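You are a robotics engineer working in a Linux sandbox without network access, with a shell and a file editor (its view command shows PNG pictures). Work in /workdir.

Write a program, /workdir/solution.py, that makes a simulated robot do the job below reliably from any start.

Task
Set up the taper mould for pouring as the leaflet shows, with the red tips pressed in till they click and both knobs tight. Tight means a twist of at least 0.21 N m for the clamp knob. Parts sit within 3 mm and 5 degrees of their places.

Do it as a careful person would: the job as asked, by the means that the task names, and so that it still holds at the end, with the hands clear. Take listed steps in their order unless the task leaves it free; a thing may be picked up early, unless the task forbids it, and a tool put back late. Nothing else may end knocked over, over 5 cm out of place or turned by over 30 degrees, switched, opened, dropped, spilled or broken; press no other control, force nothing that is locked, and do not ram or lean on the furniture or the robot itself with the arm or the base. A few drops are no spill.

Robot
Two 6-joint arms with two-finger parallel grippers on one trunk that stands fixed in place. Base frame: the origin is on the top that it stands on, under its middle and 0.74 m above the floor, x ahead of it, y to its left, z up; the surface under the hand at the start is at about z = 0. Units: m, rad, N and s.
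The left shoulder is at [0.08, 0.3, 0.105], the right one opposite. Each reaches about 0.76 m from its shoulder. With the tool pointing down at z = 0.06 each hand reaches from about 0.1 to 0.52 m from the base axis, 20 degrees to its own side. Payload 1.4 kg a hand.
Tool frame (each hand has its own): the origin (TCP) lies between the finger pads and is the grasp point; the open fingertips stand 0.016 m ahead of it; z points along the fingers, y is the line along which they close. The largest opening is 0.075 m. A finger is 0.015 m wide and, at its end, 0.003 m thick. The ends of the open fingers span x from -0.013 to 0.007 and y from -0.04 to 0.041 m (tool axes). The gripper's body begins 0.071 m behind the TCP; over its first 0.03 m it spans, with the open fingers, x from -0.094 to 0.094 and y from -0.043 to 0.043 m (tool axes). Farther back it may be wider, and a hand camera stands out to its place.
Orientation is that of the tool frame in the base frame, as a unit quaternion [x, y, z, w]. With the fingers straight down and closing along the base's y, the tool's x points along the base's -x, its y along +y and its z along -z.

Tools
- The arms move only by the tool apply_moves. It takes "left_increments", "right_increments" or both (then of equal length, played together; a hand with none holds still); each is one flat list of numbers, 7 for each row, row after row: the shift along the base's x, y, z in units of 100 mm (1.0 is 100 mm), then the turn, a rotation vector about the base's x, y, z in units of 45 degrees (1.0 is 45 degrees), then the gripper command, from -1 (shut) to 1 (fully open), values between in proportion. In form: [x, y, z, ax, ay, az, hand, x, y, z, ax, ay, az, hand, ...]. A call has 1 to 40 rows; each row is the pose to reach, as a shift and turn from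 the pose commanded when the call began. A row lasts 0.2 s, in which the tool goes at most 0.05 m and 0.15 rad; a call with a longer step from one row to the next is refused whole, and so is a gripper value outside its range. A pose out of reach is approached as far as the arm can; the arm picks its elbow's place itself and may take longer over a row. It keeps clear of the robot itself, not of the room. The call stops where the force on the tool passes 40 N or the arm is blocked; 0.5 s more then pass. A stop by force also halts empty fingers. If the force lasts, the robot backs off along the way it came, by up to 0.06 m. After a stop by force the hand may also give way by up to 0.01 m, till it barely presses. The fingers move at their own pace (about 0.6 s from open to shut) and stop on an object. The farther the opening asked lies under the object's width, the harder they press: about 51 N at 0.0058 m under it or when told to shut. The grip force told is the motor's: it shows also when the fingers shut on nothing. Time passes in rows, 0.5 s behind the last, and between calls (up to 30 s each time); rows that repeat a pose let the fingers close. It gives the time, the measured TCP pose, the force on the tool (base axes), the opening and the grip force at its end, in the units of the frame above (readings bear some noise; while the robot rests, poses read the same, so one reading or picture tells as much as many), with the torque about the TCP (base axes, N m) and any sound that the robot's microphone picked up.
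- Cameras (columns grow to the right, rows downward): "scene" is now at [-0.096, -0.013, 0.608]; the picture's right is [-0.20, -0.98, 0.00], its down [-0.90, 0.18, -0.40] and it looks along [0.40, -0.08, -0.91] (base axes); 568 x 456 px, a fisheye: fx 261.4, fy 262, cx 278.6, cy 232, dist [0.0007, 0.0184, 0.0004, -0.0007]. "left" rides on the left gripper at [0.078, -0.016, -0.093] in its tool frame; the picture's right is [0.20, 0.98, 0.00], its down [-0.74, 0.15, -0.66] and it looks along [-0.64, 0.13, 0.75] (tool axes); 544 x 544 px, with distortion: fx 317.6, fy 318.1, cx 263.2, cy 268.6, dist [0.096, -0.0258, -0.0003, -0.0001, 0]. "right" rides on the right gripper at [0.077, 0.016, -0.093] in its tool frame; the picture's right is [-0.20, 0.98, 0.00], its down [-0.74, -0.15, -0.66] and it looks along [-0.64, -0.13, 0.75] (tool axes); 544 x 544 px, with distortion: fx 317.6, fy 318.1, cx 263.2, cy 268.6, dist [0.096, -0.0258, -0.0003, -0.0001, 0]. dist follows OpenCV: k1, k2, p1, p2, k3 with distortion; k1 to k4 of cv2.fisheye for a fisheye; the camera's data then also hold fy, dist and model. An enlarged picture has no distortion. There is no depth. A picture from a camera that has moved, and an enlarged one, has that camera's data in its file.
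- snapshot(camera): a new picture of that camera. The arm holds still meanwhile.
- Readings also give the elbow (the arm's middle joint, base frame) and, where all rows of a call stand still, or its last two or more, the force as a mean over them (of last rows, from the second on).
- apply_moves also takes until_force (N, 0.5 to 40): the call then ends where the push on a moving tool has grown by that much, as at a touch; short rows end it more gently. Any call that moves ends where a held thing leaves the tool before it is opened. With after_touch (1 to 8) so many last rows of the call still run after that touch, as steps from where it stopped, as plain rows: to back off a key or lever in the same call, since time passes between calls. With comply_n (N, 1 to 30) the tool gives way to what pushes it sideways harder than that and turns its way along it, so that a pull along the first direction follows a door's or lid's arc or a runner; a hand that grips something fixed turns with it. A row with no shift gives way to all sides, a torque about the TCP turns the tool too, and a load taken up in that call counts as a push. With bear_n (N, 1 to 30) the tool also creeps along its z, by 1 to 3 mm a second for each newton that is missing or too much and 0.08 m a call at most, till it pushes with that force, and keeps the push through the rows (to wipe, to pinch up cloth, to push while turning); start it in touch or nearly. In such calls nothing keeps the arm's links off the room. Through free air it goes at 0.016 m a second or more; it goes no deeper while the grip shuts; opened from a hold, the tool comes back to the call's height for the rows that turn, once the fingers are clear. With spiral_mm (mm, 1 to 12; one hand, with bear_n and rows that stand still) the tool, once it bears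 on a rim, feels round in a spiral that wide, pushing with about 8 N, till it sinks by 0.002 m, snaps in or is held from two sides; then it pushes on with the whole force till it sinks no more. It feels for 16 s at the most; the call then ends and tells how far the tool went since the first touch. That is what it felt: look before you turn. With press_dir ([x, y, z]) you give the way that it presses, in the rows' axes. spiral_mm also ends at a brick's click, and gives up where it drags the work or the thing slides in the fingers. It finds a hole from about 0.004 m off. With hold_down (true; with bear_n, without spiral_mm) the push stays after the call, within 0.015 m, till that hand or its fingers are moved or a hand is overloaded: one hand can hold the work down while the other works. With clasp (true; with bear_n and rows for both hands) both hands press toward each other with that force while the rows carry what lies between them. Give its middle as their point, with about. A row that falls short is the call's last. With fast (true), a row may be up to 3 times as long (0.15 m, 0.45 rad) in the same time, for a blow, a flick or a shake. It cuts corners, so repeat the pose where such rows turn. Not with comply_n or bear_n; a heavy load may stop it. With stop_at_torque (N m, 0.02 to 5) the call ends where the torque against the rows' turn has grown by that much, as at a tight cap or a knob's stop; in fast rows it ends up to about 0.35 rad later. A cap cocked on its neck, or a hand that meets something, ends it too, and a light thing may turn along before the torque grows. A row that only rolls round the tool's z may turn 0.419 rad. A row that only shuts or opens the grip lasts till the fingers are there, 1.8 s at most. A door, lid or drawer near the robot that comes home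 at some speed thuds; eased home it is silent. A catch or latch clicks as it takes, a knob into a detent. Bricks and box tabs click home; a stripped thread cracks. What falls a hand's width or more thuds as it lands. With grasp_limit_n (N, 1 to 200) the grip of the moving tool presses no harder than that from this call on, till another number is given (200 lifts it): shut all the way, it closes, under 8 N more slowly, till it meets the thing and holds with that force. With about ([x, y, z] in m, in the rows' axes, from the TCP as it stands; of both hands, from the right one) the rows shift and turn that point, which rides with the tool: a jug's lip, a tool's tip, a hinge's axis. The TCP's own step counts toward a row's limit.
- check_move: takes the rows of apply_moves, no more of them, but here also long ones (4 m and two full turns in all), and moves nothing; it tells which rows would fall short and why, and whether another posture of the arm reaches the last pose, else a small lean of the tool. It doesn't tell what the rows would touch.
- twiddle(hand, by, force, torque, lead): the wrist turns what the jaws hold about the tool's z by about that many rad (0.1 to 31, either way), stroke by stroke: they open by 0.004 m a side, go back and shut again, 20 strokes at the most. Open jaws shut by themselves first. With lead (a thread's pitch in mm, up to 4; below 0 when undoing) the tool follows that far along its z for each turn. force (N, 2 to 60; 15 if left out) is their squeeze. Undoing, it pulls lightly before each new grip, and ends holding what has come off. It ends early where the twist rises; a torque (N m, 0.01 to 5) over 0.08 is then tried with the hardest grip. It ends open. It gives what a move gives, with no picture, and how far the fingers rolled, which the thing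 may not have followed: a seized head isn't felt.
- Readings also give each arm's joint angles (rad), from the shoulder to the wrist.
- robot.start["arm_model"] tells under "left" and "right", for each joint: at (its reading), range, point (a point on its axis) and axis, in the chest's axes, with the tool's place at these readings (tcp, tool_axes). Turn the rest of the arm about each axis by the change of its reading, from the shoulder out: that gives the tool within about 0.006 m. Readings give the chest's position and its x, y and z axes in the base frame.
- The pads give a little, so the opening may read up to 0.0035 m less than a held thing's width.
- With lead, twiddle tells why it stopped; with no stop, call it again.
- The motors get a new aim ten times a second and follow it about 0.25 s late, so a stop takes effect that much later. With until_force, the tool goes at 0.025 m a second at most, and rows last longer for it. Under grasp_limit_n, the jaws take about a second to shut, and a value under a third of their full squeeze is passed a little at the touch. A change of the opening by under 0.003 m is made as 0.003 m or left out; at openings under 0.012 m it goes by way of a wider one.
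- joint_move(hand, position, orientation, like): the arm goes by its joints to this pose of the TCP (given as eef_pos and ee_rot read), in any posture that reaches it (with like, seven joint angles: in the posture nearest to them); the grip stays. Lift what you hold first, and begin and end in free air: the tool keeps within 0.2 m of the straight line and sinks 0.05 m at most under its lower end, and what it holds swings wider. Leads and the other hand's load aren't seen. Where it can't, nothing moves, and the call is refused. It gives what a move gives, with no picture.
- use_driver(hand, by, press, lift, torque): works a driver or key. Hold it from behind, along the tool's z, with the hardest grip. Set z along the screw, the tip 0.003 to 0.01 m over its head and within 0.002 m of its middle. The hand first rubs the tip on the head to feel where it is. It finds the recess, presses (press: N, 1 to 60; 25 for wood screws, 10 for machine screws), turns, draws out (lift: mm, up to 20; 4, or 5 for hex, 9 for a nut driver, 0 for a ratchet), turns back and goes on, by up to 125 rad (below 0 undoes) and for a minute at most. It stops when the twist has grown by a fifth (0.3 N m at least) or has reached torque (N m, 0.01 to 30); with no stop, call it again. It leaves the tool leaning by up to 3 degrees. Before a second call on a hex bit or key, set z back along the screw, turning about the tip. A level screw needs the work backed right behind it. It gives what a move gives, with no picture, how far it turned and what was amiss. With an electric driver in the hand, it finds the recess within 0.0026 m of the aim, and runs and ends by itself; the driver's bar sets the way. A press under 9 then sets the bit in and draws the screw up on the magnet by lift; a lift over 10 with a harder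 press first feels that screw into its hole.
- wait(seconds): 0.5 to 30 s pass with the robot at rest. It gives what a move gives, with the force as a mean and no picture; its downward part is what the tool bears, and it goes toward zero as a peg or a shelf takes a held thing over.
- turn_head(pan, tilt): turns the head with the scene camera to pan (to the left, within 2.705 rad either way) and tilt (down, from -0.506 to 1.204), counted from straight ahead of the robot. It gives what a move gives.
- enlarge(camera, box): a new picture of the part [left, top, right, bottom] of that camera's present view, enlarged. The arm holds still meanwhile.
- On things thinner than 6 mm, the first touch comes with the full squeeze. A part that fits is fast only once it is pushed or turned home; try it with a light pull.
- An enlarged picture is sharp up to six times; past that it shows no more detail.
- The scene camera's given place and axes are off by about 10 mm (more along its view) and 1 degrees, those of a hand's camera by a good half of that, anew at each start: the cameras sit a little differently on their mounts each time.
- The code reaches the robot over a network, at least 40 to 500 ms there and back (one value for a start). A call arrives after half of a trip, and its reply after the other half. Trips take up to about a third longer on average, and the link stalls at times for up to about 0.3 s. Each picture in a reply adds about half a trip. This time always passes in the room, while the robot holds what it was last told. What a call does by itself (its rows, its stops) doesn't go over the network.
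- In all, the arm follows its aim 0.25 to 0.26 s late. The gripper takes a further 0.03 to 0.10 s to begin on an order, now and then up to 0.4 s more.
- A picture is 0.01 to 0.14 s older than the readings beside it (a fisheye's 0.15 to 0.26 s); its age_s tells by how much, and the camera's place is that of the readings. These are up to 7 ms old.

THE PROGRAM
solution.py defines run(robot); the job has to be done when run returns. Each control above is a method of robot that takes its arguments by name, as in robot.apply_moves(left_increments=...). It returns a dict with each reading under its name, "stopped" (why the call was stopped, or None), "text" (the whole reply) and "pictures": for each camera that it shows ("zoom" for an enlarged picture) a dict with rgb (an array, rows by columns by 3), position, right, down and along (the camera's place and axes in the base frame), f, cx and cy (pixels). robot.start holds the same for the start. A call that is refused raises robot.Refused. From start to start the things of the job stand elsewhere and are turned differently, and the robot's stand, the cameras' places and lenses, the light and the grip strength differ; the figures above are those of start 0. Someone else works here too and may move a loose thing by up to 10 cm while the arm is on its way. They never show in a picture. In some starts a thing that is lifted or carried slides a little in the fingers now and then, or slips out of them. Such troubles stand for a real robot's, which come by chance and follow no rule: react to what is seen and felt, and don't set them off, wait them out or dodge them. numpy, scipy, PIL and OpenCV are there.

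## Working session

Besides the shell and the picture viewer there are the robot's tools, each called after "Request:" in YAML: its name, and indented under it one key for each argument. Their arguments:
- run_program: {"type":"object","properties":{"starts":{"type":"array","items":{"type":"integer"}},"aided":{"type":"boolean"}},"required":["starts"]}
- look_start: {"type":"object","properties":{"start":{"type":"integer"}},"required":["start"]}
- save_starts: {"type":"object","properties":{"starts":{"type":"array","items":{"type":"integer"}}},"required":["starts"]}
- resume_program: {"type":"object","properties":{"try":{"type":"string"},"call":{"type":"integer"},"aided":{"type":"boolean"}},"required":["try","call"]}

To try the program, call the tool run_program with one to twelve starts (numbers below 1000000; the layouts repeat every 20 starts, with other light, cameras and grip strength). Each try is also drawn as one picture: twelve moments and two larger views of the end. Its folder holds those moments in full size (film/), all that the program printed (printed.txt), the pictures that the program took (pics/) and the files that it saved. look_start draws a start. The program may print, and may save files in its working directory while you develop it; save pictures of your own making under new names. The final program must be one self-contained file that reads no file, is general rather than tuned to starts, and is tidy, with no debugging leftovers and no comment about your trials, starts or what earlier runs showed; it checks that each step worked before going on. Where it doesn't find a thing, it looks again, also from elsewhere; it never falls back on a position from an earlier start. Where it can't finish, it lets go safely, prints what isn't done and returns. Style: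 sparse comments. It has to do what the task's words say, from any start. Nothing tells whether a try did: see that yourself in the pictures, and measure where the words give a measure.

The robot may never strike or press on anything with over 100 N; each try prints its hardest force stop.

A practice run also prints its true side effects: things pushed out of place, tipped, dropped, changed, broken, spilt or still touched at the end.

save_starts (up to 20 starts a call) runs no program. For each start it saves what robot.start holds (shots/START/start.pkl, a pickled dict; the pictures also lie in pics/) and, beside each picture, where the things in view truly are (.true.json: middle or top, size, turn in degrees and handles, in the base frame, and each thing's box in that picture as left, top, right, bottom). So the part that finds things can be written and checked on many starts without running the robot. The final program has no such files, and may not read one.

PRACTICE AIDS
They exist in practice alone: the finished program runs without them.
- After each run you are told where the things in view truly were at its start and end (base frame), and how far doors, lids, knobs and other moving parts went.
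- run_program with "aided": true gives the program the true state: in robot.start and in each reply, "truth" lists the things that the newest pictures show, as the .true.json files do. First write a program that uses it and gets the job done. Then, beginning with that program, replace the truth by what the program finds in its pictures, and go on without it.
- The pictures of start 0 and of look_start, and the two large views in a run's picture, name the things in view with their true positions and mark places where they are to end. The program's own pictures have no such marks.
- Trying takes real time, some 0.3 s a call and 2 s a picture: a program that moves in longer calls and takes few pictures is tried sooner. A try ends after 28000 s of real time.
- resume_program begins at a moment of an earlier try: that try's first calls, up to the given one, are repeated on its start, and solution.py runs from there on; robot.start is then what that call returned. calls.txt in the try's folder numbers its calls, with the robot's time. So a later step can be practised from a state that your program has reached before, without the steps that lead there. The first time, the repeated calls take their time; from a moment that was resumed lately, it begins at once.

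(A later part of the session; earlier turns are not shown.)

```bash
cd /workdir && cat src/4_arm.py && cat src/2_parts.py
```

```text
# ---------------------------------------------------------------- the arms

STIFFNESS = np.array([80, 80, 80, 10, 10, 10.0])
FRICTION = np.array([0.3, 0.45, 0.5, 0.33, 0.42, 0.4]) * DEG
PLAY = np.array([0.14, 0.02, 0.01, 0.03, 0.055, 0.06]) * DEG
# How a joint's true angle differs from its reading: always, by torque, by angle, and from place to place.
ERRORS = np.array([[0] * 6, [0, 0.02, 0, 0.45, 0.3, 0], [0] * 6, [0] * 6]) * DEG
ERROR_SIZES = np.array([[1.4, 1.1, 1.1, 2.2, 1.7, 1.8], [0, 0.03, 0.04, 0.45, 0.5, 0.1],
                        [0.1, 0.1, 0.1, 0.4, 0.2, 0.1], [0.07, 0.07, 0.07, 0.12, 0.14, 0.1]]) * DEG
USUAL = np.array([0, 0, 1.8, 1, 1.57, 0])


class Trouble(Exception):
    """A step that did not work."""


def between(A, B, shift, turn=0.1):
    """Evenly spaced poses after A, up to B."""
    d, w = B[:3, 3] - A[:3, 3], rotvec(B[:3, :3] @ A[:3, :3].T)
    n = int(max(length(d) / shift, length(w) / turn)) + 1
    return [pose(A[:3, 3] + d * k / n, rot(w * k / n) @ A[:3, :3]) for k in range(1, n + 1)]


class Arm(Linkage):
    """One arm as it truly is. Postures are true joint angles; its orders allow for errors, friction and load."""

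    def __init__(self, robot, belief, hand):
        super().__init__(hand)
        self.robot, self.belief, self.hand, self.ideal, self.errors = robot, belief, hand, Linkage(hand), ERRORS.copy()
        self.slots = belief.add(self, np.r_[ERROR_SIZES.ravel(), 0.35 * DEG, 0.6 * DEG, 1.3 * MM])
        self.nudge(np.r_[np.zeros(25), -0.6 * DEG, -1.4 * MM])
        self.lag = np.stack([np.zeros(6), FRICTION], 1)
        self.lag_doubt = np.tile(np.diag([0.2 * DEG, 0.12 * DEG]) ** 2, (6, 1, 1))
        self.way, self.q, self.opening = np.zeros(6), None, WIDEST
        self.held, self.thrust, self.calibrated = None, 0.0, False
        self.read(robot.start)
        self.sent = self.tcp
        self.camera = Camera(belief, hand, robot.start["pictures"][hand], self)

    def read(self, reply):
        self.reply, self.gap = reply, reply[self.hand + "_finger_gap"]
        self.tcp = pose(reply[self.hand + "_eef_pos"], Rotation.from_quat(reply[self.hand + "_ee_rot"]).as_matrix())
        q = np.array(reply[self.hand + "_joint angles"])[[0, 1, 3, 4, 5, 6]]
        finer = self.ideal.ik(self.tcp)
        if finer is not None and np.abs(finer - q).max() < DEG:
            q = (q + 2 * finer) / 3
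        keep = 1.0 if self.q is None else math.exp(-np.abs(q - self.q).max() / 0.6)
        self.errors[3] *= keep
        self.belief.fade(self.slots[18:24], keep, np.diag((1 - keep ** 2) * ERROR_SIZES[3] ** 2 + (0.03 * DEG) ** 2))
        self.q, self.causes = q, self.causes_at(q)

    def nudge(self, dx):
        """The joints' errors, then the tilt of the mount and the length of the upper arm."""
        self.errors += dx[:24].reshape(4, 6)
        self.mount[:3, :3] = rot(np.r_[dx[24:26], 0]) @ self.mount[:3, :3]
        self.upper += dx[26]
        self.low, self.high = LOW + self.errors[0] + 0.01, HIGH + self.errors[0] - 0.01

    def burden(self, q, thrust=0.0):
        """Joint torques from the held part's weight and from what it is pressed on."""
        weight, point = (self.held.kind.weight, self.held.T[:3, 3]) if self.held else (0, PAD)
        return self.leverage(q, point) * (thrust - weight)

    def causes_at(self, q):
        return np.array([np.ones(6), self.own_weight(q) + self.burden(q), q - USUAL, np.ones(6)])

    def error(self, causes):
        return (self.errors * causes).sum(0) - PLAY * self.way

    def posture(self):
        return self.q + self.error(self.causes)

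    def world(self):
        return self.fk(self.posture())

    def motion(self):
        _, points, axes = self.chain(self.posture())
        joints, tilts = np.c_[np.cross(points, axes), axes].T, adjoint(pose(points[0]))[:, 3:5]
        J = np.zeros((6, len(self.belief.P)))
        J[:, self.slots] = np.c_[np.tile(joints, 4) * self.causes.ravel(), tilts, np.r_[unit(points[2] - points[1]), 0, 0, 0]]
        return J

    def hull(self):
        return self.balls(self.posture(), self.gap)

    def holds(self):
        return self.held is not None and self.gap > self.held.kind.width - 8 * MM

    def play(self, A):
        """Doubt about the held part, given in the tool's axes at the pads."""
        return adjoint(inv(self.held.T) @ pose(PAD)) @ A

    def twist(self):
        return self.reply[self.hand + "_moment"][2]

    def rows(self, poses, opening):
        rows = [np.r_[10 * (T[:3, 3] - self.sent[:3, 3]), rotvec(T[:3, :3] @ self.sent[:3, :3].T) * 4 / math.pi,
                      2 * opening / WIDEST - 1] for T in poses]
        return {self.hand + "_increments": np.ravel(rows).tolist()}

    def send(self, poses, **options):
        """Plays the poses as rows; tells whether they all ran."""
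        poses = [T for A, B in zip([self.sent] + poses, poses) for T in between(A, B, 0.049, 0.147)]
        while poses:
            batch = list(itertools.takewhile(lambda T: apart(T, self.sent)[1] < 2.9, poses[:40]))
            self.read(self.robot.apply_moves(**self.rows(batch, self.opening), **options))
            self.sent, poses = batch[-1], poses[len(batch):]
            if self.reply["stopped"] or "out of reach" in self.reply["text"]:
                note("STOPPED", self.hand, sounds(self.reply))  # dev
                self.settle()
                return False
        return True

    def settle(self):
        """Makes the pose that the arm has reached its commanded one."""
        self.sent, self.way, self.thrust = self.tcp, np.zeros(6), 0.0
        if not self.reply["stopped"]:
            place = [self.reply[self.hand + name] for name in ("_eef_pos", "_ee_rot")]
            self.read(self.robot.joint_move(hand=self.hand, position=list(place[0]), orientation=list(place[1])))

    def follow(self, postures, thrust=None, **options):
        """Goes through the postures, a row for each. In contact it presses down with thrust; else it learns its lag."""
        orders, before, last = [], self.q, self.posture()
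        for q in postures:
            self.thrust += np.clip((thrust or 0) - self.thrust, -8, 8)
            self.way, sag = np.clip(self.way + (q - last) / (0.12 * DEG), -1, 1), self.burden(q, self.thrust) / STIFFNESS
            order = q - self.error(self.causes_at(q - self.errors[0])) - sag + self.lag[:, 0] + self.way * self.lag[:, 1]
            orders.append(np.clip(order, LOW + 0.002, HIGH - 0.002))
            last = q
        if not self.send(list(self.ideal.fk(np.array(orders))), **options):
            return False
        if thrust is None:
            self.learn_lag(orders[-1] - self.q + sag, np.abs(self.q - before))
        return True

    def learn_lag(self, lag, moved):
        far = min(moved.max() / 0.5, 1)
        self.lag[:, 0] *= 1 - 0.4 * far
        self.lag_doubt += np.diag([(0.03 + 0.12 * far) * DEG, 0.01 * DEG]) ** 2
        for j in np.flatnonzero((moved > 0.2 * DEG) & (np.abs(self.way) > 0.9)):
            h, P = np.array([1, self.way[j]]), self.lag_doubt[j]
            gain = P @ h / (h @ P @ h + (0.15 * DEG) ** 2)
            self.lag[j] += gain * np.clip(lag[j] - h @ self.lag[j], -DEG, DEG)
            self.lag_doubt[j] -= np.outer(gain, h @ P)

    def reach(self, T):
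        q = self.ik(T)
        if q is None:
            raise Trouble("a pose is out of reach")
        return q

    def line(self, *goals, pace=0.012, thrust=None):
        """Straight moves of the tool through the poses."""
        poses = [T for A, B in zip((self.world(),) + goals, goals) for T in between(A, B, pace)]
        return self.follow([self.reach(T) for T in poses + poses[-1:] * (2 if thrust else 0)], thrust)

    def back_off(self, distance):
        """Draws the open hand straight back, as far as the arm can."""
        postures = (self.ik(T, 0.01) for T in between(self.world(), backed(self.world(), distance), 0.006))
        self.follow([self.posture(), *itertools.takewhile(lambda q: q is not None, postures)])

    def open_to(self, opening):
        self.opening = min(opening, WIDEST)
        return self.send([self.sent])

    def grip(self, force):
        self.opening = 0.0
        return self.send([self.sent] * 2, grasp_limit_n=force)

    def relax(self):
        self.way = np.zeros(6)
        return self.follow([self.posture()] * (1 + int(self.thrust / 8)), 0)

    def heard(self, *sounds):
        return any(sound in line for line in self.reply["text"].splitlines() if "heard" in line for sound in sounds)


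# ---------------------------------------------------------------- the parts

# What marks the inner side of an edge, as weights on the relative change of red, green and blue.
CUES = np.array([(0, 0, 0), (0.58, 0.58, 0.58), (-0.58, -0.58, -0.58), (1, -0.8, -0.2), (-1, 0.2, 0.8),
                 (0.4, 0.6, -1)], np.float32)
ANY, LIGHT, DARK, RED, BLUE, GOLD = range(6)
FAR, NEAR = 1, -1
EDGE = np.dtype([("point", float, 3), ("along", float, 3), ("inward", float, 3), ("cue", int), ("weight", float),
                 ("side", int)])


def edge_points(points, along, inward, cue, weight, side=0):
    edges = np.zeros(len(points), EDGE)
    for name, value in zip(EDGE.names, (points * MM, along, inward, cue, weight, side)):
        edges[name] = value
    return edges


class Shape:
    """Edges and solids in a part's own frame, given in millimetres; z is up from its foot."""

    def __init__(self):
        self.edges, self.rods, self.solids = np.zeros(0, EDGE), [], []

    def add(self, *columns):
        self.edges = np.concatenate([self.edges, edge_points(*columns)])
        return self

    def line(self, a, b, inward, cue, weight=1.0, side=0):
        a, b = np.array(a, float), np.array(b, float)
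        n = round(1.8 * math.sqrt(length(b - a)))
        return self.add(a + (b - a) * ((np.arange(n) + 0.5) / n)[:, None], unit(b - a), inward, cue, weight, side)

    def frame(self, x, y, z, cue, weight=1.0, side=0):
        for s in (-1, 1):
            self.line((-x, s * y, z), (x, s * y, z), (0, -s, 0), cue, weight, side)
            self.line((s * x, -y, z), (s * x, y, z), (-s, 0, 0), cue, weight, side)
        return self

    def ring(self, x, z, r, cue, weight=1.0, side=0, lobes=0.0):
        n = 56 if lobes else 8 + round(1.6 * r)
        a = (np.arange(n) + 0.5) * 2 * math.pi / n
        out = np.stack([np.cos(a), np.sin(a), 0 * a], 1)
        P = (r + lobes * np.cos(8 * a))[:, None] * out + [x, 0, z]
        return self.add(P, unit(np.roll(P, -1, 0) - np.roll(P, 1, 0)), -out, cue, weight, side)

    def rod(self, x, z0, z1, r, cue, weight=1.0):
        """The two sides of an upright cylinder."""
        self.rods.append((x, np.linspace(z0, z1, 4 + round((z1 - z0) / 6))[1:-1], r, cue, weight))
        return self

    def box(self, x0, x1, y0, y1, z0, z1):
        low, high = np.array([x0, y0, z0]) * MM, np.array([x1, y1, z1]) * MM
        self.solids.append(((low + high) / 2, (high - low) / 2, False))
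        return self

    def drum(self, x, z0, z1, r, y=0.0):
        self.solids.append((np.array([x, y, (z0 + z1) / 2]) * MM, np.array([r, r, (z1 - z0) / 2]) * MM, True))
        return self

    def outline(self, eye):
        """The edges that face the eye."""
        facing = ((eye - self.edges["point"]) * self.edges["inward"]).sum(1)
        found = [self.edges[self.edges["side"] * facing >= 0]]
        for (x, zs, r, cue, weight), s in itertools.product(self.rods, (-1, 1)):
            d = eye[:2] / MM - [x, 0]
            a = math.atan2(d[1], d[0]) + s * math.acos(r / max(length(d), r))
            out = np.array([math.cos(a), math.sin(a), 0])
            found.append(edge_points(r * out + [x, 0, 0] + zs[:, None] * UP, UP, -out, cue, weight))
        return np.concatenate(found)

    def hides(self, P, eye, grow):
        """Which points have a solid, grown by that much, between them and the eye."""
        D = np.where(np.abs(eye - P) < 1e-9, 1e-9, eye - P)
        hidden = np.zeros(len(P), bool)
        for centre, half, drum in self.solids:
            a, b = (centre - half - grow - P) / D, (centre + half + grow - P) / D
            enter, leave = np.maximum(np.minimum(a, b).max(1), 0), np.minimum(np.maximum(a, b).min(1), 1)
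            if drum:
                o, d = (P - centre)[:, :2], D[:, :2]
                nearest = np.clip(-(o * d).sum(1) / (d * d).sum(1), enter, leave)
                leave = np.where(length(o + nearest[:, None] * d) < half[0] + grow, leave, -1)
            hidden |= enter < leave
        return hidden

    def distance(self, P):
        nearest = np.ones(len(P))
        for centre, half, drum in self.solids:
            d = np.abs(P - centre) - half
            if drum:
                d = np.stack([length((P - centre)[:, :2]) - half[0], d[:, 2]], 1)
            nearest = np.minimum(nearest, length(np.maximum(d, 0)) + np.minimum(d.max(1), 0))
        return nearest

    def bounds(self):
        return (np.min([centre - half for centre, half, _ in self.solids], 0),
                np.max([centre + half for centre, half, _ in self.solids], 0))

    def skin(self):
        """A few points on the solids' surfaces."""
        points = []
        for centre, half, drum in self.solids:
            steps = [np.linspace(-h, h, 2 + int(h / 0.012)) * (0.8 if drum and k < 2 else 1) for k, h in enumerate(half)]
            points += [centre + p for p in itertools.product(*steps)]
        return np.array(points)


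ROW, POSTS = (-80, -40, 0, 40, 80), (-148, 148)


def base_shape():
    s = Shape().box(-170, 170, -40, 40, 0, 12).frame(170, 40, 11.6, BLUE, 1, FAR).frame(170, 40, 0.4, BLUE, 0.6, NEAR)
    for x in POSTS:
        s.drum(x, 12, 66, 7).drum(x, 66, 132.5, 4).ring(x, 66, 7, LIGHT).rod(x, 14, 66, 7, ANY, 0.3)
        s.rod(x, 70, 122, 4, ANY, 0.3).rod(x, 123, 132, 4, LIGHT).ring(x, 132.5, 3, LIGHT, 1, FAR)
    for x in ROW:
        s.ring(x, 12, 16, DARK)
    return s


def tip_shape():
    s = Shape().drum(0, 0, 24, 15.1).rod(0, 1, 23, 15.1, RED).ring(0, 24, 13.1, ANY, 0.7, NEAR)
    return s.ring(0, 23.4, 15.1, RED, 1, FAR).ring(0, 0.4, 15, RED, 0.7, NEAR)


def brace_shape():
    s = Shape().box(-165, 165, -21.7, 21.7, 0, 9).frame(165, 21.7, 8.8, ANY, 1, FAR)
    s.frame(165, 21.7, 8.8, LIGHT, 0.4, NEAR).frame(165, 21.7, 0.2, ANY, 0.4, NEAR)
    for x in POSTS:
        s.ring(x, 9, 4.6, DARK)
    for x in ROW:
        s.ring(x, 9, 12.5, DARK, 0.7)
    return s


def tube_shape():
    s = Shape().drum(0, 0, 99.2, 12).ring(0, 99.15, 12, LIGHT, 1, FAR).ring(0, 100, 9.55, DARK)
    return s.rod(0, 2, 96, 12, ANY, 0.3).ring(0, 0.8, 11.9, ANY, 0.3, NEAR)


def trough_shape():
    s = Shape().box(-165, 165, -26, 26, 6, 10).box(-96, 96, -16, 16, 0, 6)
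    for k in (-1, 1):
        s.box(-108, 108, k * 24.5 - 1.5, k * 24.5 + 1.5, 10, 28).box(k * 106.5 - 1.5, k * 106.5 + 1.5, -26, 26, 10, 27)
        s.line((k * 165, -26, 10), (k * 165, 26, 10), (-k, 0, 0), LIGHT).ring(k * 148, 10, 4.3, DARK)
        s.line((-108, k * 26, 27.8), (108, k * 26, 27.8), (0, -k, 0), LIGHT)
        s.line((-105, k * 23, 28), (105, k * 23, 28), (0, k, 0), LIGHT, 0.3)
        for y in (-26, 26):
            s.line((k * 110, y, 9.8), (k * 165, y, 9.8), (0, -y / 26, 0), LIGHT)
            s.line((k * 108, y, 11), (k * 108, y, 27), (-k, 0, 0), ANY, 0.4)
    for x in ROW:
        s.ring(x, 10, 9, DARK)
    return s


def knob_shape():
    s = Shape().drum(0, 12, 25, 15.2).drum(0, 0, 12, 9).rod(0, 13, 24, 16.2, DARK, 0.4)
    return s.ring(0, 24.8, 15.3, DARK, 1, FAR, 0.85).ring(0, 12, 15.8, DARK, 0.6, NEAR, 0.85)


def bridge_shape():
    s = Shape().box(-114, 114, -8, 8, 0, 12).frame(114, 8, 12, GOLD, 1, FAR).frame(114, 8, 12, LIGHT, 1, NEAR)
    for x in ROW:
        s.ring(x, 12, 4.05, ANY, 0.7)
    return s


def pin_shape():
    s = Shape().drum(0, 134.6, 154, 7).drum(0, 0, 134.6, 1.4).rod(0, 135, 153, 7, LIGHT).rod(0, 0, 130, 1.4, ANY, 0.3)
    return s.ring(0, 153.7, 6.8, LIGHT, 1, FAR).ring(0, 134.8, 6.9, LIGHT, 1, NEAR)


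def robot_shape():
    s = Shape().drum(0, 0, 90, 55).drum(-15, 90, 330, 42).drum(-60, 330, 700, 75)
    for y in (-300, 300):
        s.box(22, 98, y - 102, y + 102, 0, 6).drum(60, 0, 140, 46, y)
    return s


class Kind:
    """A sort of part. Lengths come in mm.

    period: the turn after which it looks the same; stand: the height of its foot where it waits;
    holds: (x, z) of the places to grip it; draw: the lift that frees it; seats: (x, z) of its foot on its
    guide; ledge: the height over its seat at which it enters; play: how far it can shift there;
    squeeze and press: the grip and the push that it takes (N).
    """

    def __init__(self, name, shape, count=1, period=math.pi, stand=0, width=0, weight=0.0, holds=(), draw=12,
                 guide=None, seats=(), ledge=0, play=0.3, squeeze=45, press=12):
        self.name, self.shape, self.count, self.period, self.weight = name, shape, count, period, weight
        self.stand, self.width, self.draw, self.ledge = stand * MM, width * MM, draw * MM, ledge * MM
        self.holds, self.seats = ([np.array([x, 0, z]) * MM for x, z in pairs] for pairs in (holds, seats))
        self.guide, self.long, self.play, self.squeeze, self.press = guide, period == math.pi, play, squeeze, press
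        self.low, self.high = shape.bounds()
        self.skin = shape.skin()


BASE = Kind("base", base_shape(), stand=2.8)
RACK = Kind("tube rack", Shape().box(-122, 122, -24, 24, 0, 10))
BLOCK = Kind("pin block", Shape().box(-116, 116, -26, 26, 0, 52))
SHADOW = Kind("finished mould", Shape().box(-165, 165, -26, 26, 0, 120))
REST = Kind("brace rest", Shape().box(-121, -109, -32, 32, 0, 12).box(109, 121, -32, 32, 0, 12).box(-109, 109, -6, 6, 0, 4))
TIP = Kind("tip", tip_shape(), 5, 0, width=31, weight=0.15, holds=[(0, 23.5)],
           guide=BASE, seats=[(x, 5.2) for x in ROW], ledge=6.8, play=0.1, squeeze=14, press=30)
BRACE = Kind("brace", brace_shape(), stand=12, width=44, weight=0.7, holds=[(x, z) for z in (8, 14) for x in range(-90, 91, 30)],
             guide=BASE, seats=[(0, 67)], ledge=66)
TUBE = Kind("tube", tube_shape(), 5, 0, stand=10, width=24, weight=0.5, holds=[(0, 86), (0, 76)], draw=45,
            guide=BRACE, seats=[(x, -47.8) for x in ROW], ledge=56.8, squeeze=60, press=22)
TROUGH = Kind("trough", trough_shape(), width=52, weight=2.5, holds=[(x, 23) for x in range(-60, 61, 20)],
              guide=BASE, seats=[(0, 113.2)], ledge=13.3)
KNOB = Kind("knob", knob_shape(), 2, math.pi / 4, width=31, weight=0.2, holds=[(0, 21)],
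            guide=BASE, seats=[(x, 129.5) for x in POSTS], ledge=3, press=5)
BRIDGE = Kind("bridge", bridge_shape(), width=16, weight=0.4, holds=[(x, 14.5) for x in range(-90, 91, 30)],
              guide=TROUGH, seats=[(0, 22)], ledge=6, play=0.6, press=8)
PIN = Kind("pin", pin_shape(), 5, 0, stand=8, width=14, weight=0.1, holds=[(0, 147)], draw=52,
           guide=BRIDGE, seats=[(x, -122.6) for x in ROW], ledge=134.6, press=6)
ORDER = (TIP, BRACE, TUBE, TROUGH, KNOB, BRIDGE, PIN)
KINDS = (BASE, RACK, BLOCK, REST, SHADOW) + ORDER
# What waits in a holder, at what pitch, and how far it may lean there (degrees).
HOLDERS = {RACK: (TUBE, 0.048, 0.5), BLOCK: (PIN, 0.045, 1.5)}
```

```bash
cd /workdir && cat src/1_geo.py src/5_room.py
```

```text
"""Sets up the taper mould: tips, brace, tubes, trough, knobs, bridge and pins, in the leaflet's order.

Edge models of the parts are fitted to the pictures. One Kalman filter holds the poses of the parts
together with the errors of the arms and cameras, so every look also calibrates the robot.
"""
import itertools
import math

import cv2
import numpy as np
from scipy import linalg, ndimage
from scipy.spatial.transform import Rotation

# ---------------------------------------------------------------- geometry

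MM, DEG = 0.001, math.pi / 180
UP = np.array([0.0, 0.0, 1.0])


def length(v):
    return np.linalg.norm(v, axis=-1)


def unit(v):
    return np.asarray(v, float) / np.maximum(length(v), 1e-12)[..., None]


def wrap(a, period=2 * math.pi):
    return (a + period / 2) % period - period / 2


def ramp(x, low, high):
    return np.clip((x - low) / (high - low), 0, 1)


def rot(v):
    return cv2.Rodrigues(np.asarray(v, float))[0]


def rotvec(R):
    return Rotation.from_matrix(R).as_rotvec()


def spin(axis, a):
    """Turns by the angles a about a coordinate axis."""
    R, i, j = np.zeros(np.shape(a) + (3, 3)), (axis + 1) % 3, (axis + 2) % 3
    R[..., axis, axis] = 1
    R[..., i, i] = R[..., j, j] = np.cos(a)
    R[..., j, i] = np.sin(a)
    R[..., i, j] = -R[..., j, i]
    return R


def pose(p=(0, 0, 0), R=np.eye(3)):
    T = np.zeros(np.shape(p)[:-1] + (4, 4))
    T[..., :3, :3], T[..., :3, 3], T[..., 3, 3] = R, p, 1
    return T


def flat(x, y, z=0.0, yaw=0.0):
    return pose((x, y, z), spin(2, yaw))


def inv(T):
    return pose(-T[:3, :3].T @ T[:3, 3], T[:3, :3].T)


def at(T, p):
    return np.asarray(p, float) @ T[:3, :3].T + T[:3, 3]


def step(x):
    return pose(x[:3], rot(x[3:6]))


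def unstep(T):
    return np.r_[T[:3, 3], rotvec(T[:3, :3])]


def adjoint(T):
    R = T[:3, :3]
    return np.block([[R, np.cross(T[:3, 3], R.T).T], [0 * R, R]])


def shifted(T, d):
    return pose(T[:3, 3] + d, T[:3, :3])


def turned(T, v, about):
    R = rot(v)
    return pose(about + R @ (T[:3, 3] - about), R @ T[:3, :3])


def backed(T, d):
    return shifted(T, -d * T[:3, 2])


def apart(A, B):
    """Distance and angle between two poses."""
    return length(A[:3, 3] - B[:3, 3]), length(rotvec(A[:3, :3] @ B[:3, :3].T))


def yaw_of(T):
    return math.atan2(T[1, 0], T[0, 0])


def tilt_of(T):
    return math.acos(np.clip(T[2, 2], -1, 1))


def aim(p, heading, lean):
    """Tool pose at p with level jaws; the fingers lean from straight down toward heading."""
    return pose(p, spin(2, heading) @ spin(1, math.pi - lean))


# ---------------------------------------------------------------- kinematics

SIDE = {"left": -1.0, "right": 1.0}
UPPER, FORE, CRANK, WRIST = 0.264, 0.25225, 0.2402, 0.074
TOOL = np.array([0.044, 0.0, 0.1663])
LOW = np.array([-2.583, -1.535, 0.035, -1.535, 0.035, -2.059])
HIGH = np.array([3.019, 2.059, 3.054, 1.535, 3.106, 2.059])
PARK = np.array([0.0, -0.7, 1.6, 0.3, 1.57, 0.0])
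WIDEST = 0.075
PAD = np.array([-1, 0, 6]) * MM


def hand_balls():
    """Balls that fill the hand: x, y, z, radius, margin wanted (mm), and the side of a finger's ball."""
    balls = [(x, y, -70, 24, 5, 0) for x in (-78, -44, -12) for y in (-22, 22)]
    balls += [(-44, 0, z, 32, 6, 0) for z in (-110, -145, -175)] + [(x, 0, -109, 9, 5, 0) for x in (5, 30, 55)]
    for z in (14.5, 10, 4, -3, -11, -20, -30, -42, -58):
        r = np.interp(z, (-58, -40, -20, 0, 16), (11, 12.5, 9, 4, 1.5))
        back, front = np.interp(z, (-46, -32, -17, 0, 14), (-88, -60, -33, -20, -8)), 8 - 0.08 * z
        balls += [(x, side * r, z, r, 0.5 + 0.06 * (16 - z), side)
                  for x in np.linspace(back + r, front - r, 3 if z > -25 else 4) for side in (-1, 1)]
    return np.array(balls) * [MM, MM, MM, MM, MM, 1]


HAND = hand_balls()
# Balls that fill the links: the link, how far along it and across it (mm), and the radius.
LINKS = np.array([(1, 40, 0, 44), (1, 90, 0, 34), (1, 135, 0, 32), (1, 180, 0, 33), (1, 225, 0, 40), (2, 0, 0, 50),
                  (2, 20, 35, 50), (2, 65, 45, 50), (2, 115, 34, 36), (2, 160, 22, 33), (2, 205, 11, 35),
                  (3, 0, 0, 44), (3, 40, 0, 40)])
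RADII = np.r_[HAND[:, 3], 19 * MM, 36 * MM, LINKS[:, 3] * MM]
FINGERS = np.flatnonzero(HAND[:, 5])
MARGINS = np.r_[HAND[:, 4], 5 * MM, 6 * MM, np.full(len(LINKS), 10 * MM)]


class Linkage:
    """The geometry of an arm. Most methods take one posture or many."""

    def __init__(self, hand):
        self.side, self.upper, self.low, self.high = SIDE[hand], UPPER, LOW, HIGH
        self.mount = pose((0.06, -0.3 * self.side, 0.105))

    def chain(self, q):
        """The tool's pose, a point on each joint's axis, and that axis."""
        s, q = self.side, np.moveaxis(q, -1, 0)
        swing, pitch = self.mount[:3, :3] @ spin(2, s * q[0]), q[1] + q[2] + q[3]
        out, across, up = swing[..., 0], swing[..., 1], swing[..., 2]
        points = [self.mount[:3, 3] + d * out for d in (0, 0.02)]
        for link, a in ((self.upper, q[1]), (FORE, q[1] + q[2] - CRANK), (WRIST, pitch)):
            points.append(points[-1] + link * (np.sin(a)[..., None] * out + np.cos(a)[..., None] * up))
        wrist = swing @ spin(1, pitch)
        R = wrist @ spin(0, s * (q[4] - math.pi / 2)) @ spin(2, s * q[5])
        axes = [s * up, across, across, across, s * wrist[..., 0], s * R[..., 2]]
        return pose(points[4] + R @ TOOL, R), np.stack(points + points[-1:], -2), np.stack(axes, -2)

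    def fk(self, q):
        return self.chain(q)[0]

    def ik(self, T, margin=0.0):
        """The posture for a tool pose, or None where it is out of reach."""
        s, back = self.side, self.mount[:3, :3].T
        w = back @ (T[:3, 3] - T[:3, :3] @ TOOL - self.mount[:3, 3])
        swing = math.atan2(w[1], w[0])
        M = spin(2, -swing) @ back @ T[:3, :3]
        pitch = math.atan2(M[0, 2], M[2, 2]) % (2 * math.pi)
        u = math.hypot(w[0], w[1]) - 0.02 - WRIST * math.sin(pitch)
        v = w[2] - WRIST * math.cos(pitch)
        c = (u * u + v * v - self.upper ** 2 - FORE ** 2) / (2 * self.upper * FORE)
        if abs(c) > 1 or abs(M[1, 2]) > 1:
            return None
        bend = math.acos(c)
        rise = math.atan2(u, v) - math.atan2(FORE * math.sin(bend), self.upper + FORE * c)
        q = np.array([s * swing, rise, bend + CRANK, wrap(pitch - rise - bend - CRANK),
                      math.pi / 2 - s * math.asin(M[1, 2]), s * math.atan2(M[1, 0], M[1, 1])])
        return q if (q > self.low + margin).all() and (q < self.high - margin).all() and bend > 5 * margin else None

    def raised(self, q, height):
        """The posture with the tool that much higher, leaning outward as far as its reach demands."""
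        T, _, axes = self.chain(q)
        T = shifted(T, height * UP)
        higher = (self.ik(turned(T, -lean * axes[1], T[:3, 3]), 0.04) for lean in np.arange(0, 1.5, 0.05))
        return next((posture for posture in higher if posture is not None), q)

    def leverage(self, q, point=PAD):
        """The joint torques from a newton that pushes up on a point of the tool."""
        T, points, axes = self.chain(q)
        return np.cross(axes, (T @ np.r_[point, 1])[..., None, :3] - points)[..., 2]

    def own_weight(self, q):
        T, points, axes = self.chain(q)
        centres = np.array([points[1:3].mean(0), points[2:4].mean(0), points[4], at(T, (-0.04, 0, -0.09))])
        borne = np.array([[14, 10, 8, 7]] * 2 + [[0, 10, 8, 7], [0, 0, 8, 7]] + [[0, 0, 0, 7]] * 2)
        return -(np.cross(axes[:, None], centres - points[:, None])[..., 2] * borne).sum(1)

    def balls(self, q, gap):
        """Centres of the balls of hand, camera, wrist motor and links."""
        T, points, axes = self.chain(q)
        local = np.vstack([HAND[:, :3] + HAND[:, 5:] * [0, gap / 2, 0], (0.085, 0.016 * self.side, -0.103)])
        motor = points[..., 4:5, :] - 0.05 * self.side * axes[..., 4:5, :]
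        along = unit(np.diff(points, axis=-2))[..., LINKS[:, 0], :]
        across = np.cross(along, axes[..., 1:2, :])
        links = points[..., LINKS[:, 0], :] + MM * (LINKS[:, 1:2] * along + LINKS[:, 2:3] * across)
        return np.concatenate([local @ np.swapaxes(T[..., :3, :3], -1, -2) + T[..., None, :3, 3], motor, links], -2)


# ---------------------------------------------------------------- the room: what is where, and ways through it

CLEAR = 0.025
FLOOR = linalg.block_diag(spread(0.12, 0.08), 1e-4) ** 2
NUDGED = spread(4, 2, 0.1, 0.1)


class Room:
    def __init__(self, robot):
        self.robot, self.rng, self.belief = robot, np.random.default_rng(0), Belief()
        self.arms = [Arm(robot, self.belief, hand) for hand in SIDE]
        self.scene = Camera(self.belief, "scene", robot.start["pictures"]["scene"])
        self.head = camera_pose(robot.start["pictures"]["scene"])
        self.stand, self.walls = robot_shape(), Shape()
        self.shoulders, self.barred = Shape().drum(60, 0, 160, 88, -300).drum(60, 0, 160, 88, 300), {arm: [] for arm in self.arms}
        self.parts = {kind: [Body(self.belief, kind) for _ in range(kind.count)] for kind in KINDS}
        self.base = self.parts[BASE][0]
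        for holder, (kind, pitch, lean) in HOLDERS.items():
            for k, body in enumerate(self.parts[kind]):
                body.put(flat((k - 2) * pitch, 0, kind.stand), spread(0.3, 0.1, 0.1, lean), self.parts[holder][0])

    def bodies(self):
        return [body for group in self.parts.values() for body in group if body.found()]

    def family(self, body):
        return [body] + [kin for child in self.bodies() if child.parent is body for kin in self.family(child)]

    def other(self, arm):
        return self.arms[1 - self.arms.index(arm)]

    # -------- looking

    def turn_head(self, pan, tilt):
        self.robot.turn_head(pan=pan, tilt=tilt)
        head = camera_pose(self.robot.snapshot(camera="scene")["pictures"]["scene"])
        self.scene.T, self.head = head @ inv(self.head) @ self.scene.T, head
        self.scene.loosen(spread(3, 0.4))

    def look(self, camera, points, border=12):
        box = camera.box(np.reshape(points, (-1, 3)), border)
        return View(self.robot.enlarge(camera=camera.name, box=box)["pictures"]["zoom"], camera)

    def behind_arms(self, P, camera):
        eye, hidden = camera.world()[:3, 3], np.zeros(len(P), bool)
        rays, far = unit(P - eye), length(P - eye)
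        for arm in self.arms:
            centres = arm.hull() - eye
            radii = RADII + (1 * MM if camera is arm.camera else 4 * MM if arm.calibrated else 12 * MM)
            centres, radii = (a[length(centres) > radii + 0.025] for a in (centres, radii))
            along = rays @ centres.T
            hidden |= (((centres ** 2).sum(1) - along ** 2 < radii ** 2) & (along > 0) & (along < far[:, None])).any(1)
        return hidden

    def visible(self, view, body, x):
        """The edges of a body and what it carries that the view shows, were the body moved by x."""
        T, camera, family = body.world(), view.camera.world(), self.family(body)
        eye = at(inv(T @ step(x)), camera[:3, 3])
        places, edges = [inv(T) @ kin.world() for kin in family], []
        for kin, place in zip(family, places):
            own = kin.kind.shape.outline(at(inv(place), eye))
            own["point"] = at(place, own["point"])
            own["along"], own["inward"] = own["along"] @ place[:3, :3].T, own["inward"] @ place[:3, :3].T
            for other, its in zip(family, places):
                if other is not kin:
                    own = own[other.kind.shape.distance(at(inv(its), own["point"])) > 1.5 * MM]
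            edges.append(own)
        edges = np.concatenate(edges)
        for kin, place in zip(family, places):
            edges = edges[~kin.kind.shape.hides(at(inv(place), edges["point"]), at(inv(place), eye), -0.6 * MM)]
        whole, P = len(edges), at(T @ step(x), edges["point"])
        seen = view.inside(view.pixel(at(inv(camera), P))) & ~self.behind_arms(P, view.camera)
        for other in self.bodies():
            if other not in family:
                back = inv(other.world())
                seen[seen] = ~other.kind.shape.hides(at(back, P[seen]), at(back, camera[:3, 3]), 0.5 * MM)
        return edges[seen], seen.sum() / max(whole, 1)

    def see(self, view, body, least=0.45, moved=np.zeros((6, 6))):
        """Fits a body to a view and takes that in. False where it isn't there, None where it is hidden.

        The body may have moved by about that much since it was last seen.
        """
        camera, lens = view.camera, np.eye(len(self.belief.P))[view.camera.slots[6]]
        M, H = inv(camera.world()) @ body.world(), np.vstack([body.against(camera), lens])
        loose = linalg.block_diag(moved @ moved.T, 0)
        C = H @ self.belief.P @ H.T + FLOOR + loose
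        edges, shown = self.visible(view, body, np.zeros(6))
        if len(edges) < 14 or shown < 0.12:
            return None
        fits = [view.track(M, x, C, edges, (5, 3, 2)) for x in view.guesses(M, C, edges, self.rng)]
        x = max(fits, key=lambda fit: fit[1] - 0.004 * fit[0] @ np.linalg.solve(C, fit[0]))[0]
        edges, shown = self.visible(view, body, x)
        if len(edges) < 14 or shown < 0.12:
            return None
        x, share, A, z = view.track(M, x, C, edges, (3, 2, 2))
        R = np.eye(7) + A @ FLOOR @ A.T
        surprise = self.belief.surprise(A @ H, z, R + A @ loose @ A.T)
        trace(view, body, M, x, edges, shown, share, surprise, A, z)  # dev
        if share < least or surprise > 45:
            return False
        fitted, zoom = M @ step(x), camera.lens + x[6]

        def measure():
            off = np.r_[unstep(inv(fitted) @ inv(camera.world()) @ body.world()), camera.lens - zoom]
            return A @ np.vstack([body.against(camera), lens]), z - A @ (x + off)

        body.loosen(moved)
        self.belief.update(measure, R)
        return True

    def check(self, camera, body, moved=None, view=None):
        """Looks at a body; where it doesn't fit, allows for it to have moved."""
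        view = view or self.look(camera, [kin.corners() for kin in self.family(body)])
        seen = self.see(view, body)
        return self.see(view, body, 0.55, moved) if seen is False and moved is not None else seen

    def calibrate(self, arm):
        """Looks at the base from several sides, which shows the errors of the arm and its camera."""
        base, arm.opening = self.base, WIDEST
        self.park(self.other(arm))
        height = max(kin.middle()[2] for kin in self.family(base)) - 0.03
        postures = np.vstack([self.viewpoints(arm, at(base.world(), (x, 0, height)), (0.22, 0.28)) for x in (-0.08, 0, 0.08)])
        if not len(postures):
            raise Trouble("the base can't be looked at")
        uv = np.array([arm.camera.pixel(base.corners(), arm.fk(q) @ arm.camera.T) for q in postures])
        framed = -np.maximum(np.abs(uv - arm.camera.c) / arm.camera.c - 0.9, 0).sum((1, 2))
        score, fits = framed - 0.3 * length(postures - arm.posture()), 0
        novelty = np.full(len(postures), np.inf)
        for _ in range(9):
            q = postures[score.argmax()]
            self.travel(arm, q)
            if self.check(self.scene, base, spread(1, 0.5, 0.1, 0.1)) is False:
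                raise Trouble("the base has moved")
            seen = self.see(self.look(arm.camera, base.corners()), base)
            fits, novelty = fits + bool(seen), np.minimum(novelty, length(postures - q))
            score = novelty + 0.15 * framed
            if fits == 6:
                break
        if fits < 4:
            raise Trouble("the base is not seen")
        arm.calibrated = True
        note("calibrated", arm.hand, arm.errors[0] / DEG, arm.camera.T[:3, 3] / MM)  # dev
        state(self, [base])  # dev

    # -------- moving

    def clearance(self, arm, postures, gap, gripped=None):
        """For each posture and each ball of arm and load, how far it keeps from everything beyond its margin."""
        P, size = arm.balls(postures, gap), RADII + MARGINS + (0 if arm.calibrated else 12 * MM)
        hand, links = slice(0, len(RADII) - len(LINKS)), np.arange(len(RADII) - len(LINKS), len(RADII))
        if arm.held and not gripped:
            T = arm.fk(postures) @ arm.held.T
            P = np.concatenate([P, arm.held.kind.skin @ T[:, :3, :3].transpose(0, 2, 1) + T[:, None, :3, 3]], 1)
            size = np.r_[size, np.zeros(len(arm.held.kind.skin))]
        d = P[..., 2].copy()
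        solids = [(pose(), self.stand, links[:3]), (pose(), self.walls, [])]
        solids += [(b.world(), b.kind.shape, FINGERS if b is gripped else []) for b in self.bodies() if b is not arm.held]
        for T, shape, exempt in solids:
            if shape.solids:
                low, high = shape.bounds()
                near = length(P - at(T, (low + high) / 2)) < length(high - low) / 2 + size + CLEAR
                near[:, exempt] = False
                d[near] = np.minimum(d[near], shape.distance(at(inv(T), P[near])))
        other = self.other(arm).hull()
        for k in [] if gripped else [*range(0, 9, 2), *range(len(HAND), len(RADII))]:
            if length(P[:, 0] - other[k]).min() < 0.35:
                d = np.minimum(d, length(P - other[k]) - RADII[k])
        for k in links[:8]:
            d[:, hand] = np.minimum(d[:, hand], length(P[:, hand] - P[:, k, None]) - RADII[k])
        return d - size

    def risk(self, arm, postures):
        """How likely the robot is to bar each posture; it keeps its hands well away from its shoulders."""
        P = arm.ideal.balls(postures - arm.errors[0], 0.045)[:, :-len(LINKS)]
        depth = RADII[:-len(LINKS)] - self.shoulders.distance(P.reshape(-1, 3)).reshape(P.shape[:2])
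        barred = ((postures < arm.low) | (postures > arm.high)).any(1)
        for q in self.barred[arm]:
            barred |= length(postures - q) < 0.12
        return np.where(barred, math.inf, ramp(depth.max(1), 0, 0.045))

    def allows(self, arm, postures):
        """Asks the robot about the risky ones, a little nearer to the shoulder, and remembers a no."""
        for q in postures[self.risk(arm, postures) > 0]:
            self.park(self.other(arm))
            T = arm.ideal.fk(q - arm.errors[0])
            rows = arm.rows([shifted(T, 4 * MM * unit(arm.mount[:3, 3] - T[:3, 3]))], 0.047)
            if "no clear posture" in self.robot.check_move(**rows)["text"]:
                note("barred", arm.hand, q, self.risk(arm, q[None]))  # dev
                self.barred[arm].append(q)
                return False
        return True

    def rate(self, arm, routes):
        """For each route of postures: its cost, closely spaced postures, and the rows needed up to each."""
        paths = []
        for route in routes:
            route = np.array(route)
            sweep = length(np.diff(arm.balls(route, 0.0), axis=0)).max(1)
            marks = np.r_[0, np.cumsum(sweep + 0.05 * length(np.diff(route, axis=0)) + 1e-6)]
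            s = np.linspace(0, 1, 8 + int(marks[-1] / 0.022))
            s = marks[-1] * (s - 0.1 * np.sin(2 * math.pi * s))
            paths.append(np.stack([np.interp(s, marks, angles) for angles in route.T], 1))
        room = self.clearance(arm, np.concatenate(paths), max(arm.gap, arm.opening)).min(1)
        rated = []
        for path, c in zip(paths, np.split(room, np.cumsum([len(p) for p in paths]))):
            T = arm.fk(path)
            shift = length(np.diff(T[:, :3, 3], axis=0))
            turn = length(np.diff(T[:, :3, :3], axis=0).reshape(-1, 9)) / math.sqrt(2)
            sweep, tight = np.maximum(shift, 0.15 * turn), np.minimum(c[1:], c[:-1])
            rows = np.max([shift / 0.043, turn / 0.128, sweep / (0.008 + 1.4 * np.maximum(tight, 0))], 0)
            hit = max(min(c[0], c[-1], 2 * MM) - c.min(), 0)
            cost = rows.sum() + 300 * sweep @ (1 - ramp(tight, 0, CLEAR)) ** 2 + 2e4 * hit
            rated.append((cost, hit, path, np.r_[0, np.cumsum(rows)]))
        return rated

    def travel(self, arm, goal):
        """Moves to a posture round whatever is in the way, the slower the closer it comes."""
        start = arm.posture()
        ups = [[arm.raised(q, h) if h else q for h in (0, 0.035, 0.08, 0.16)] for q in (start, goal)]
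        routes = [[start, a, (a + b) / 2, b, goal] for a in ups[0] for b in ups[1]]
        best = None
        for attempt in range(10):
            for route, rating in zip(routes, self.rate(arm, routes)):
                if best is None or rating[0] < best[0][0]:
                    best = rating, route
            (cost, hit, path, rows), route = best
            if hit == 0 and (cost < rows[-1] + 14 or attempt > 2):
                break
            noise = self.rng.normal(size=(20, 3, 6)) * self.rng.choice([0.05, 0.15, 0.4], (20, 1, 1))
            noise[:, 1, 1] -= np.abs(noise[:, 1, 0])
            routes = [[start, *np.clip(route[1:4] + n * [[0.4], [1], [0.4]], arm.low + 0.05, arm.high - 0.05), goal]
                      for n in noise]
        note("travel", arm.hand, "tries", attempt, "cost %.0f rows %.0f hit %.1f" % (cost, rows[-1], hit / MM))  # dev
        if hit > 2 * MM:
            raise Trouble("there is no free way")
        ticks = np.linspace(0, rows[-1], int(rows[-1]) + 2)
        ticks = np.r_[ticks[1:-1], ticks[-1] - 0.3 * ticks[1], ticks[-1]]
        if not arm.follow(np.stack([np.interp(ticks, rows, angles) for angles in path.T], 1)):
            raise Trouble("the arm was stopped")
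        if np.abs(arm.posture() - goal).max() > 4 * DEG:
            arm.settle()
            raise Trouble("the arm was held up")

    def park(self, arm, swing=0.0):
        goal = np.r_[swing, PARK[1:]]
        if np.abs(arm.posture() - goal).max() > 0.1:
            self.travel(arm, goal)

    def free_spots(self, body):
        """Poses on the bare table with room round them, the nearest to the robot's middle first."""
        kind, spots = body.kind, []
        solids = [(b.world(), b.kind.shape) for b in self.bodies() if b is not body] + [(pose(), self.stand), (pose(), self.walls)]
        for x, y, yaw in itertools.product(np.arange(0.12, 0.46, 0.04), np.arange(-0.32, 0.33, 0.04),
                                           np.arange(0, 3.1, math.pi / 6) if kind.long else [0]):
            P = at(flat(x, y, 0, yaw), kind.skin)
            if P[:, 0].min() > 0.04 and all(shape.distance(at(inv(T), P)).min() > 0.022 for T, shape in solids):
                spots.append(flat(x, y, 0, yaw))
        return sorted(spots, key=lambda T: length(T[:2, 3] - [0.25, 0]))

    def viewpoints(self, arm, target, distances):
        """Postures in free air from which the hand's camera looks at a point."""
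        postures = []
        for heading, lean, far in itertools.product(np.arange(24) * math.pi / 12, (-0.55, -0.3, 0, 0.25, 0.5), distances):
            camera = aim((0, 0, 0), heading, lean) @ arm.camera.T
            q = arm.ik(backed(pose(target, camera[:3, :3]), far) @ inv(arm.camera.T), 0.12)
            postures += [] if q is None else [q]
        postures = np.reshape(postures, (-1, 6))
        if not len(postures):
            return postures
        return postures[(self.clearance(arm, postures, WIDEST).min(1) > 0.015) & (self.risk(arm, postures) == 0)]
```

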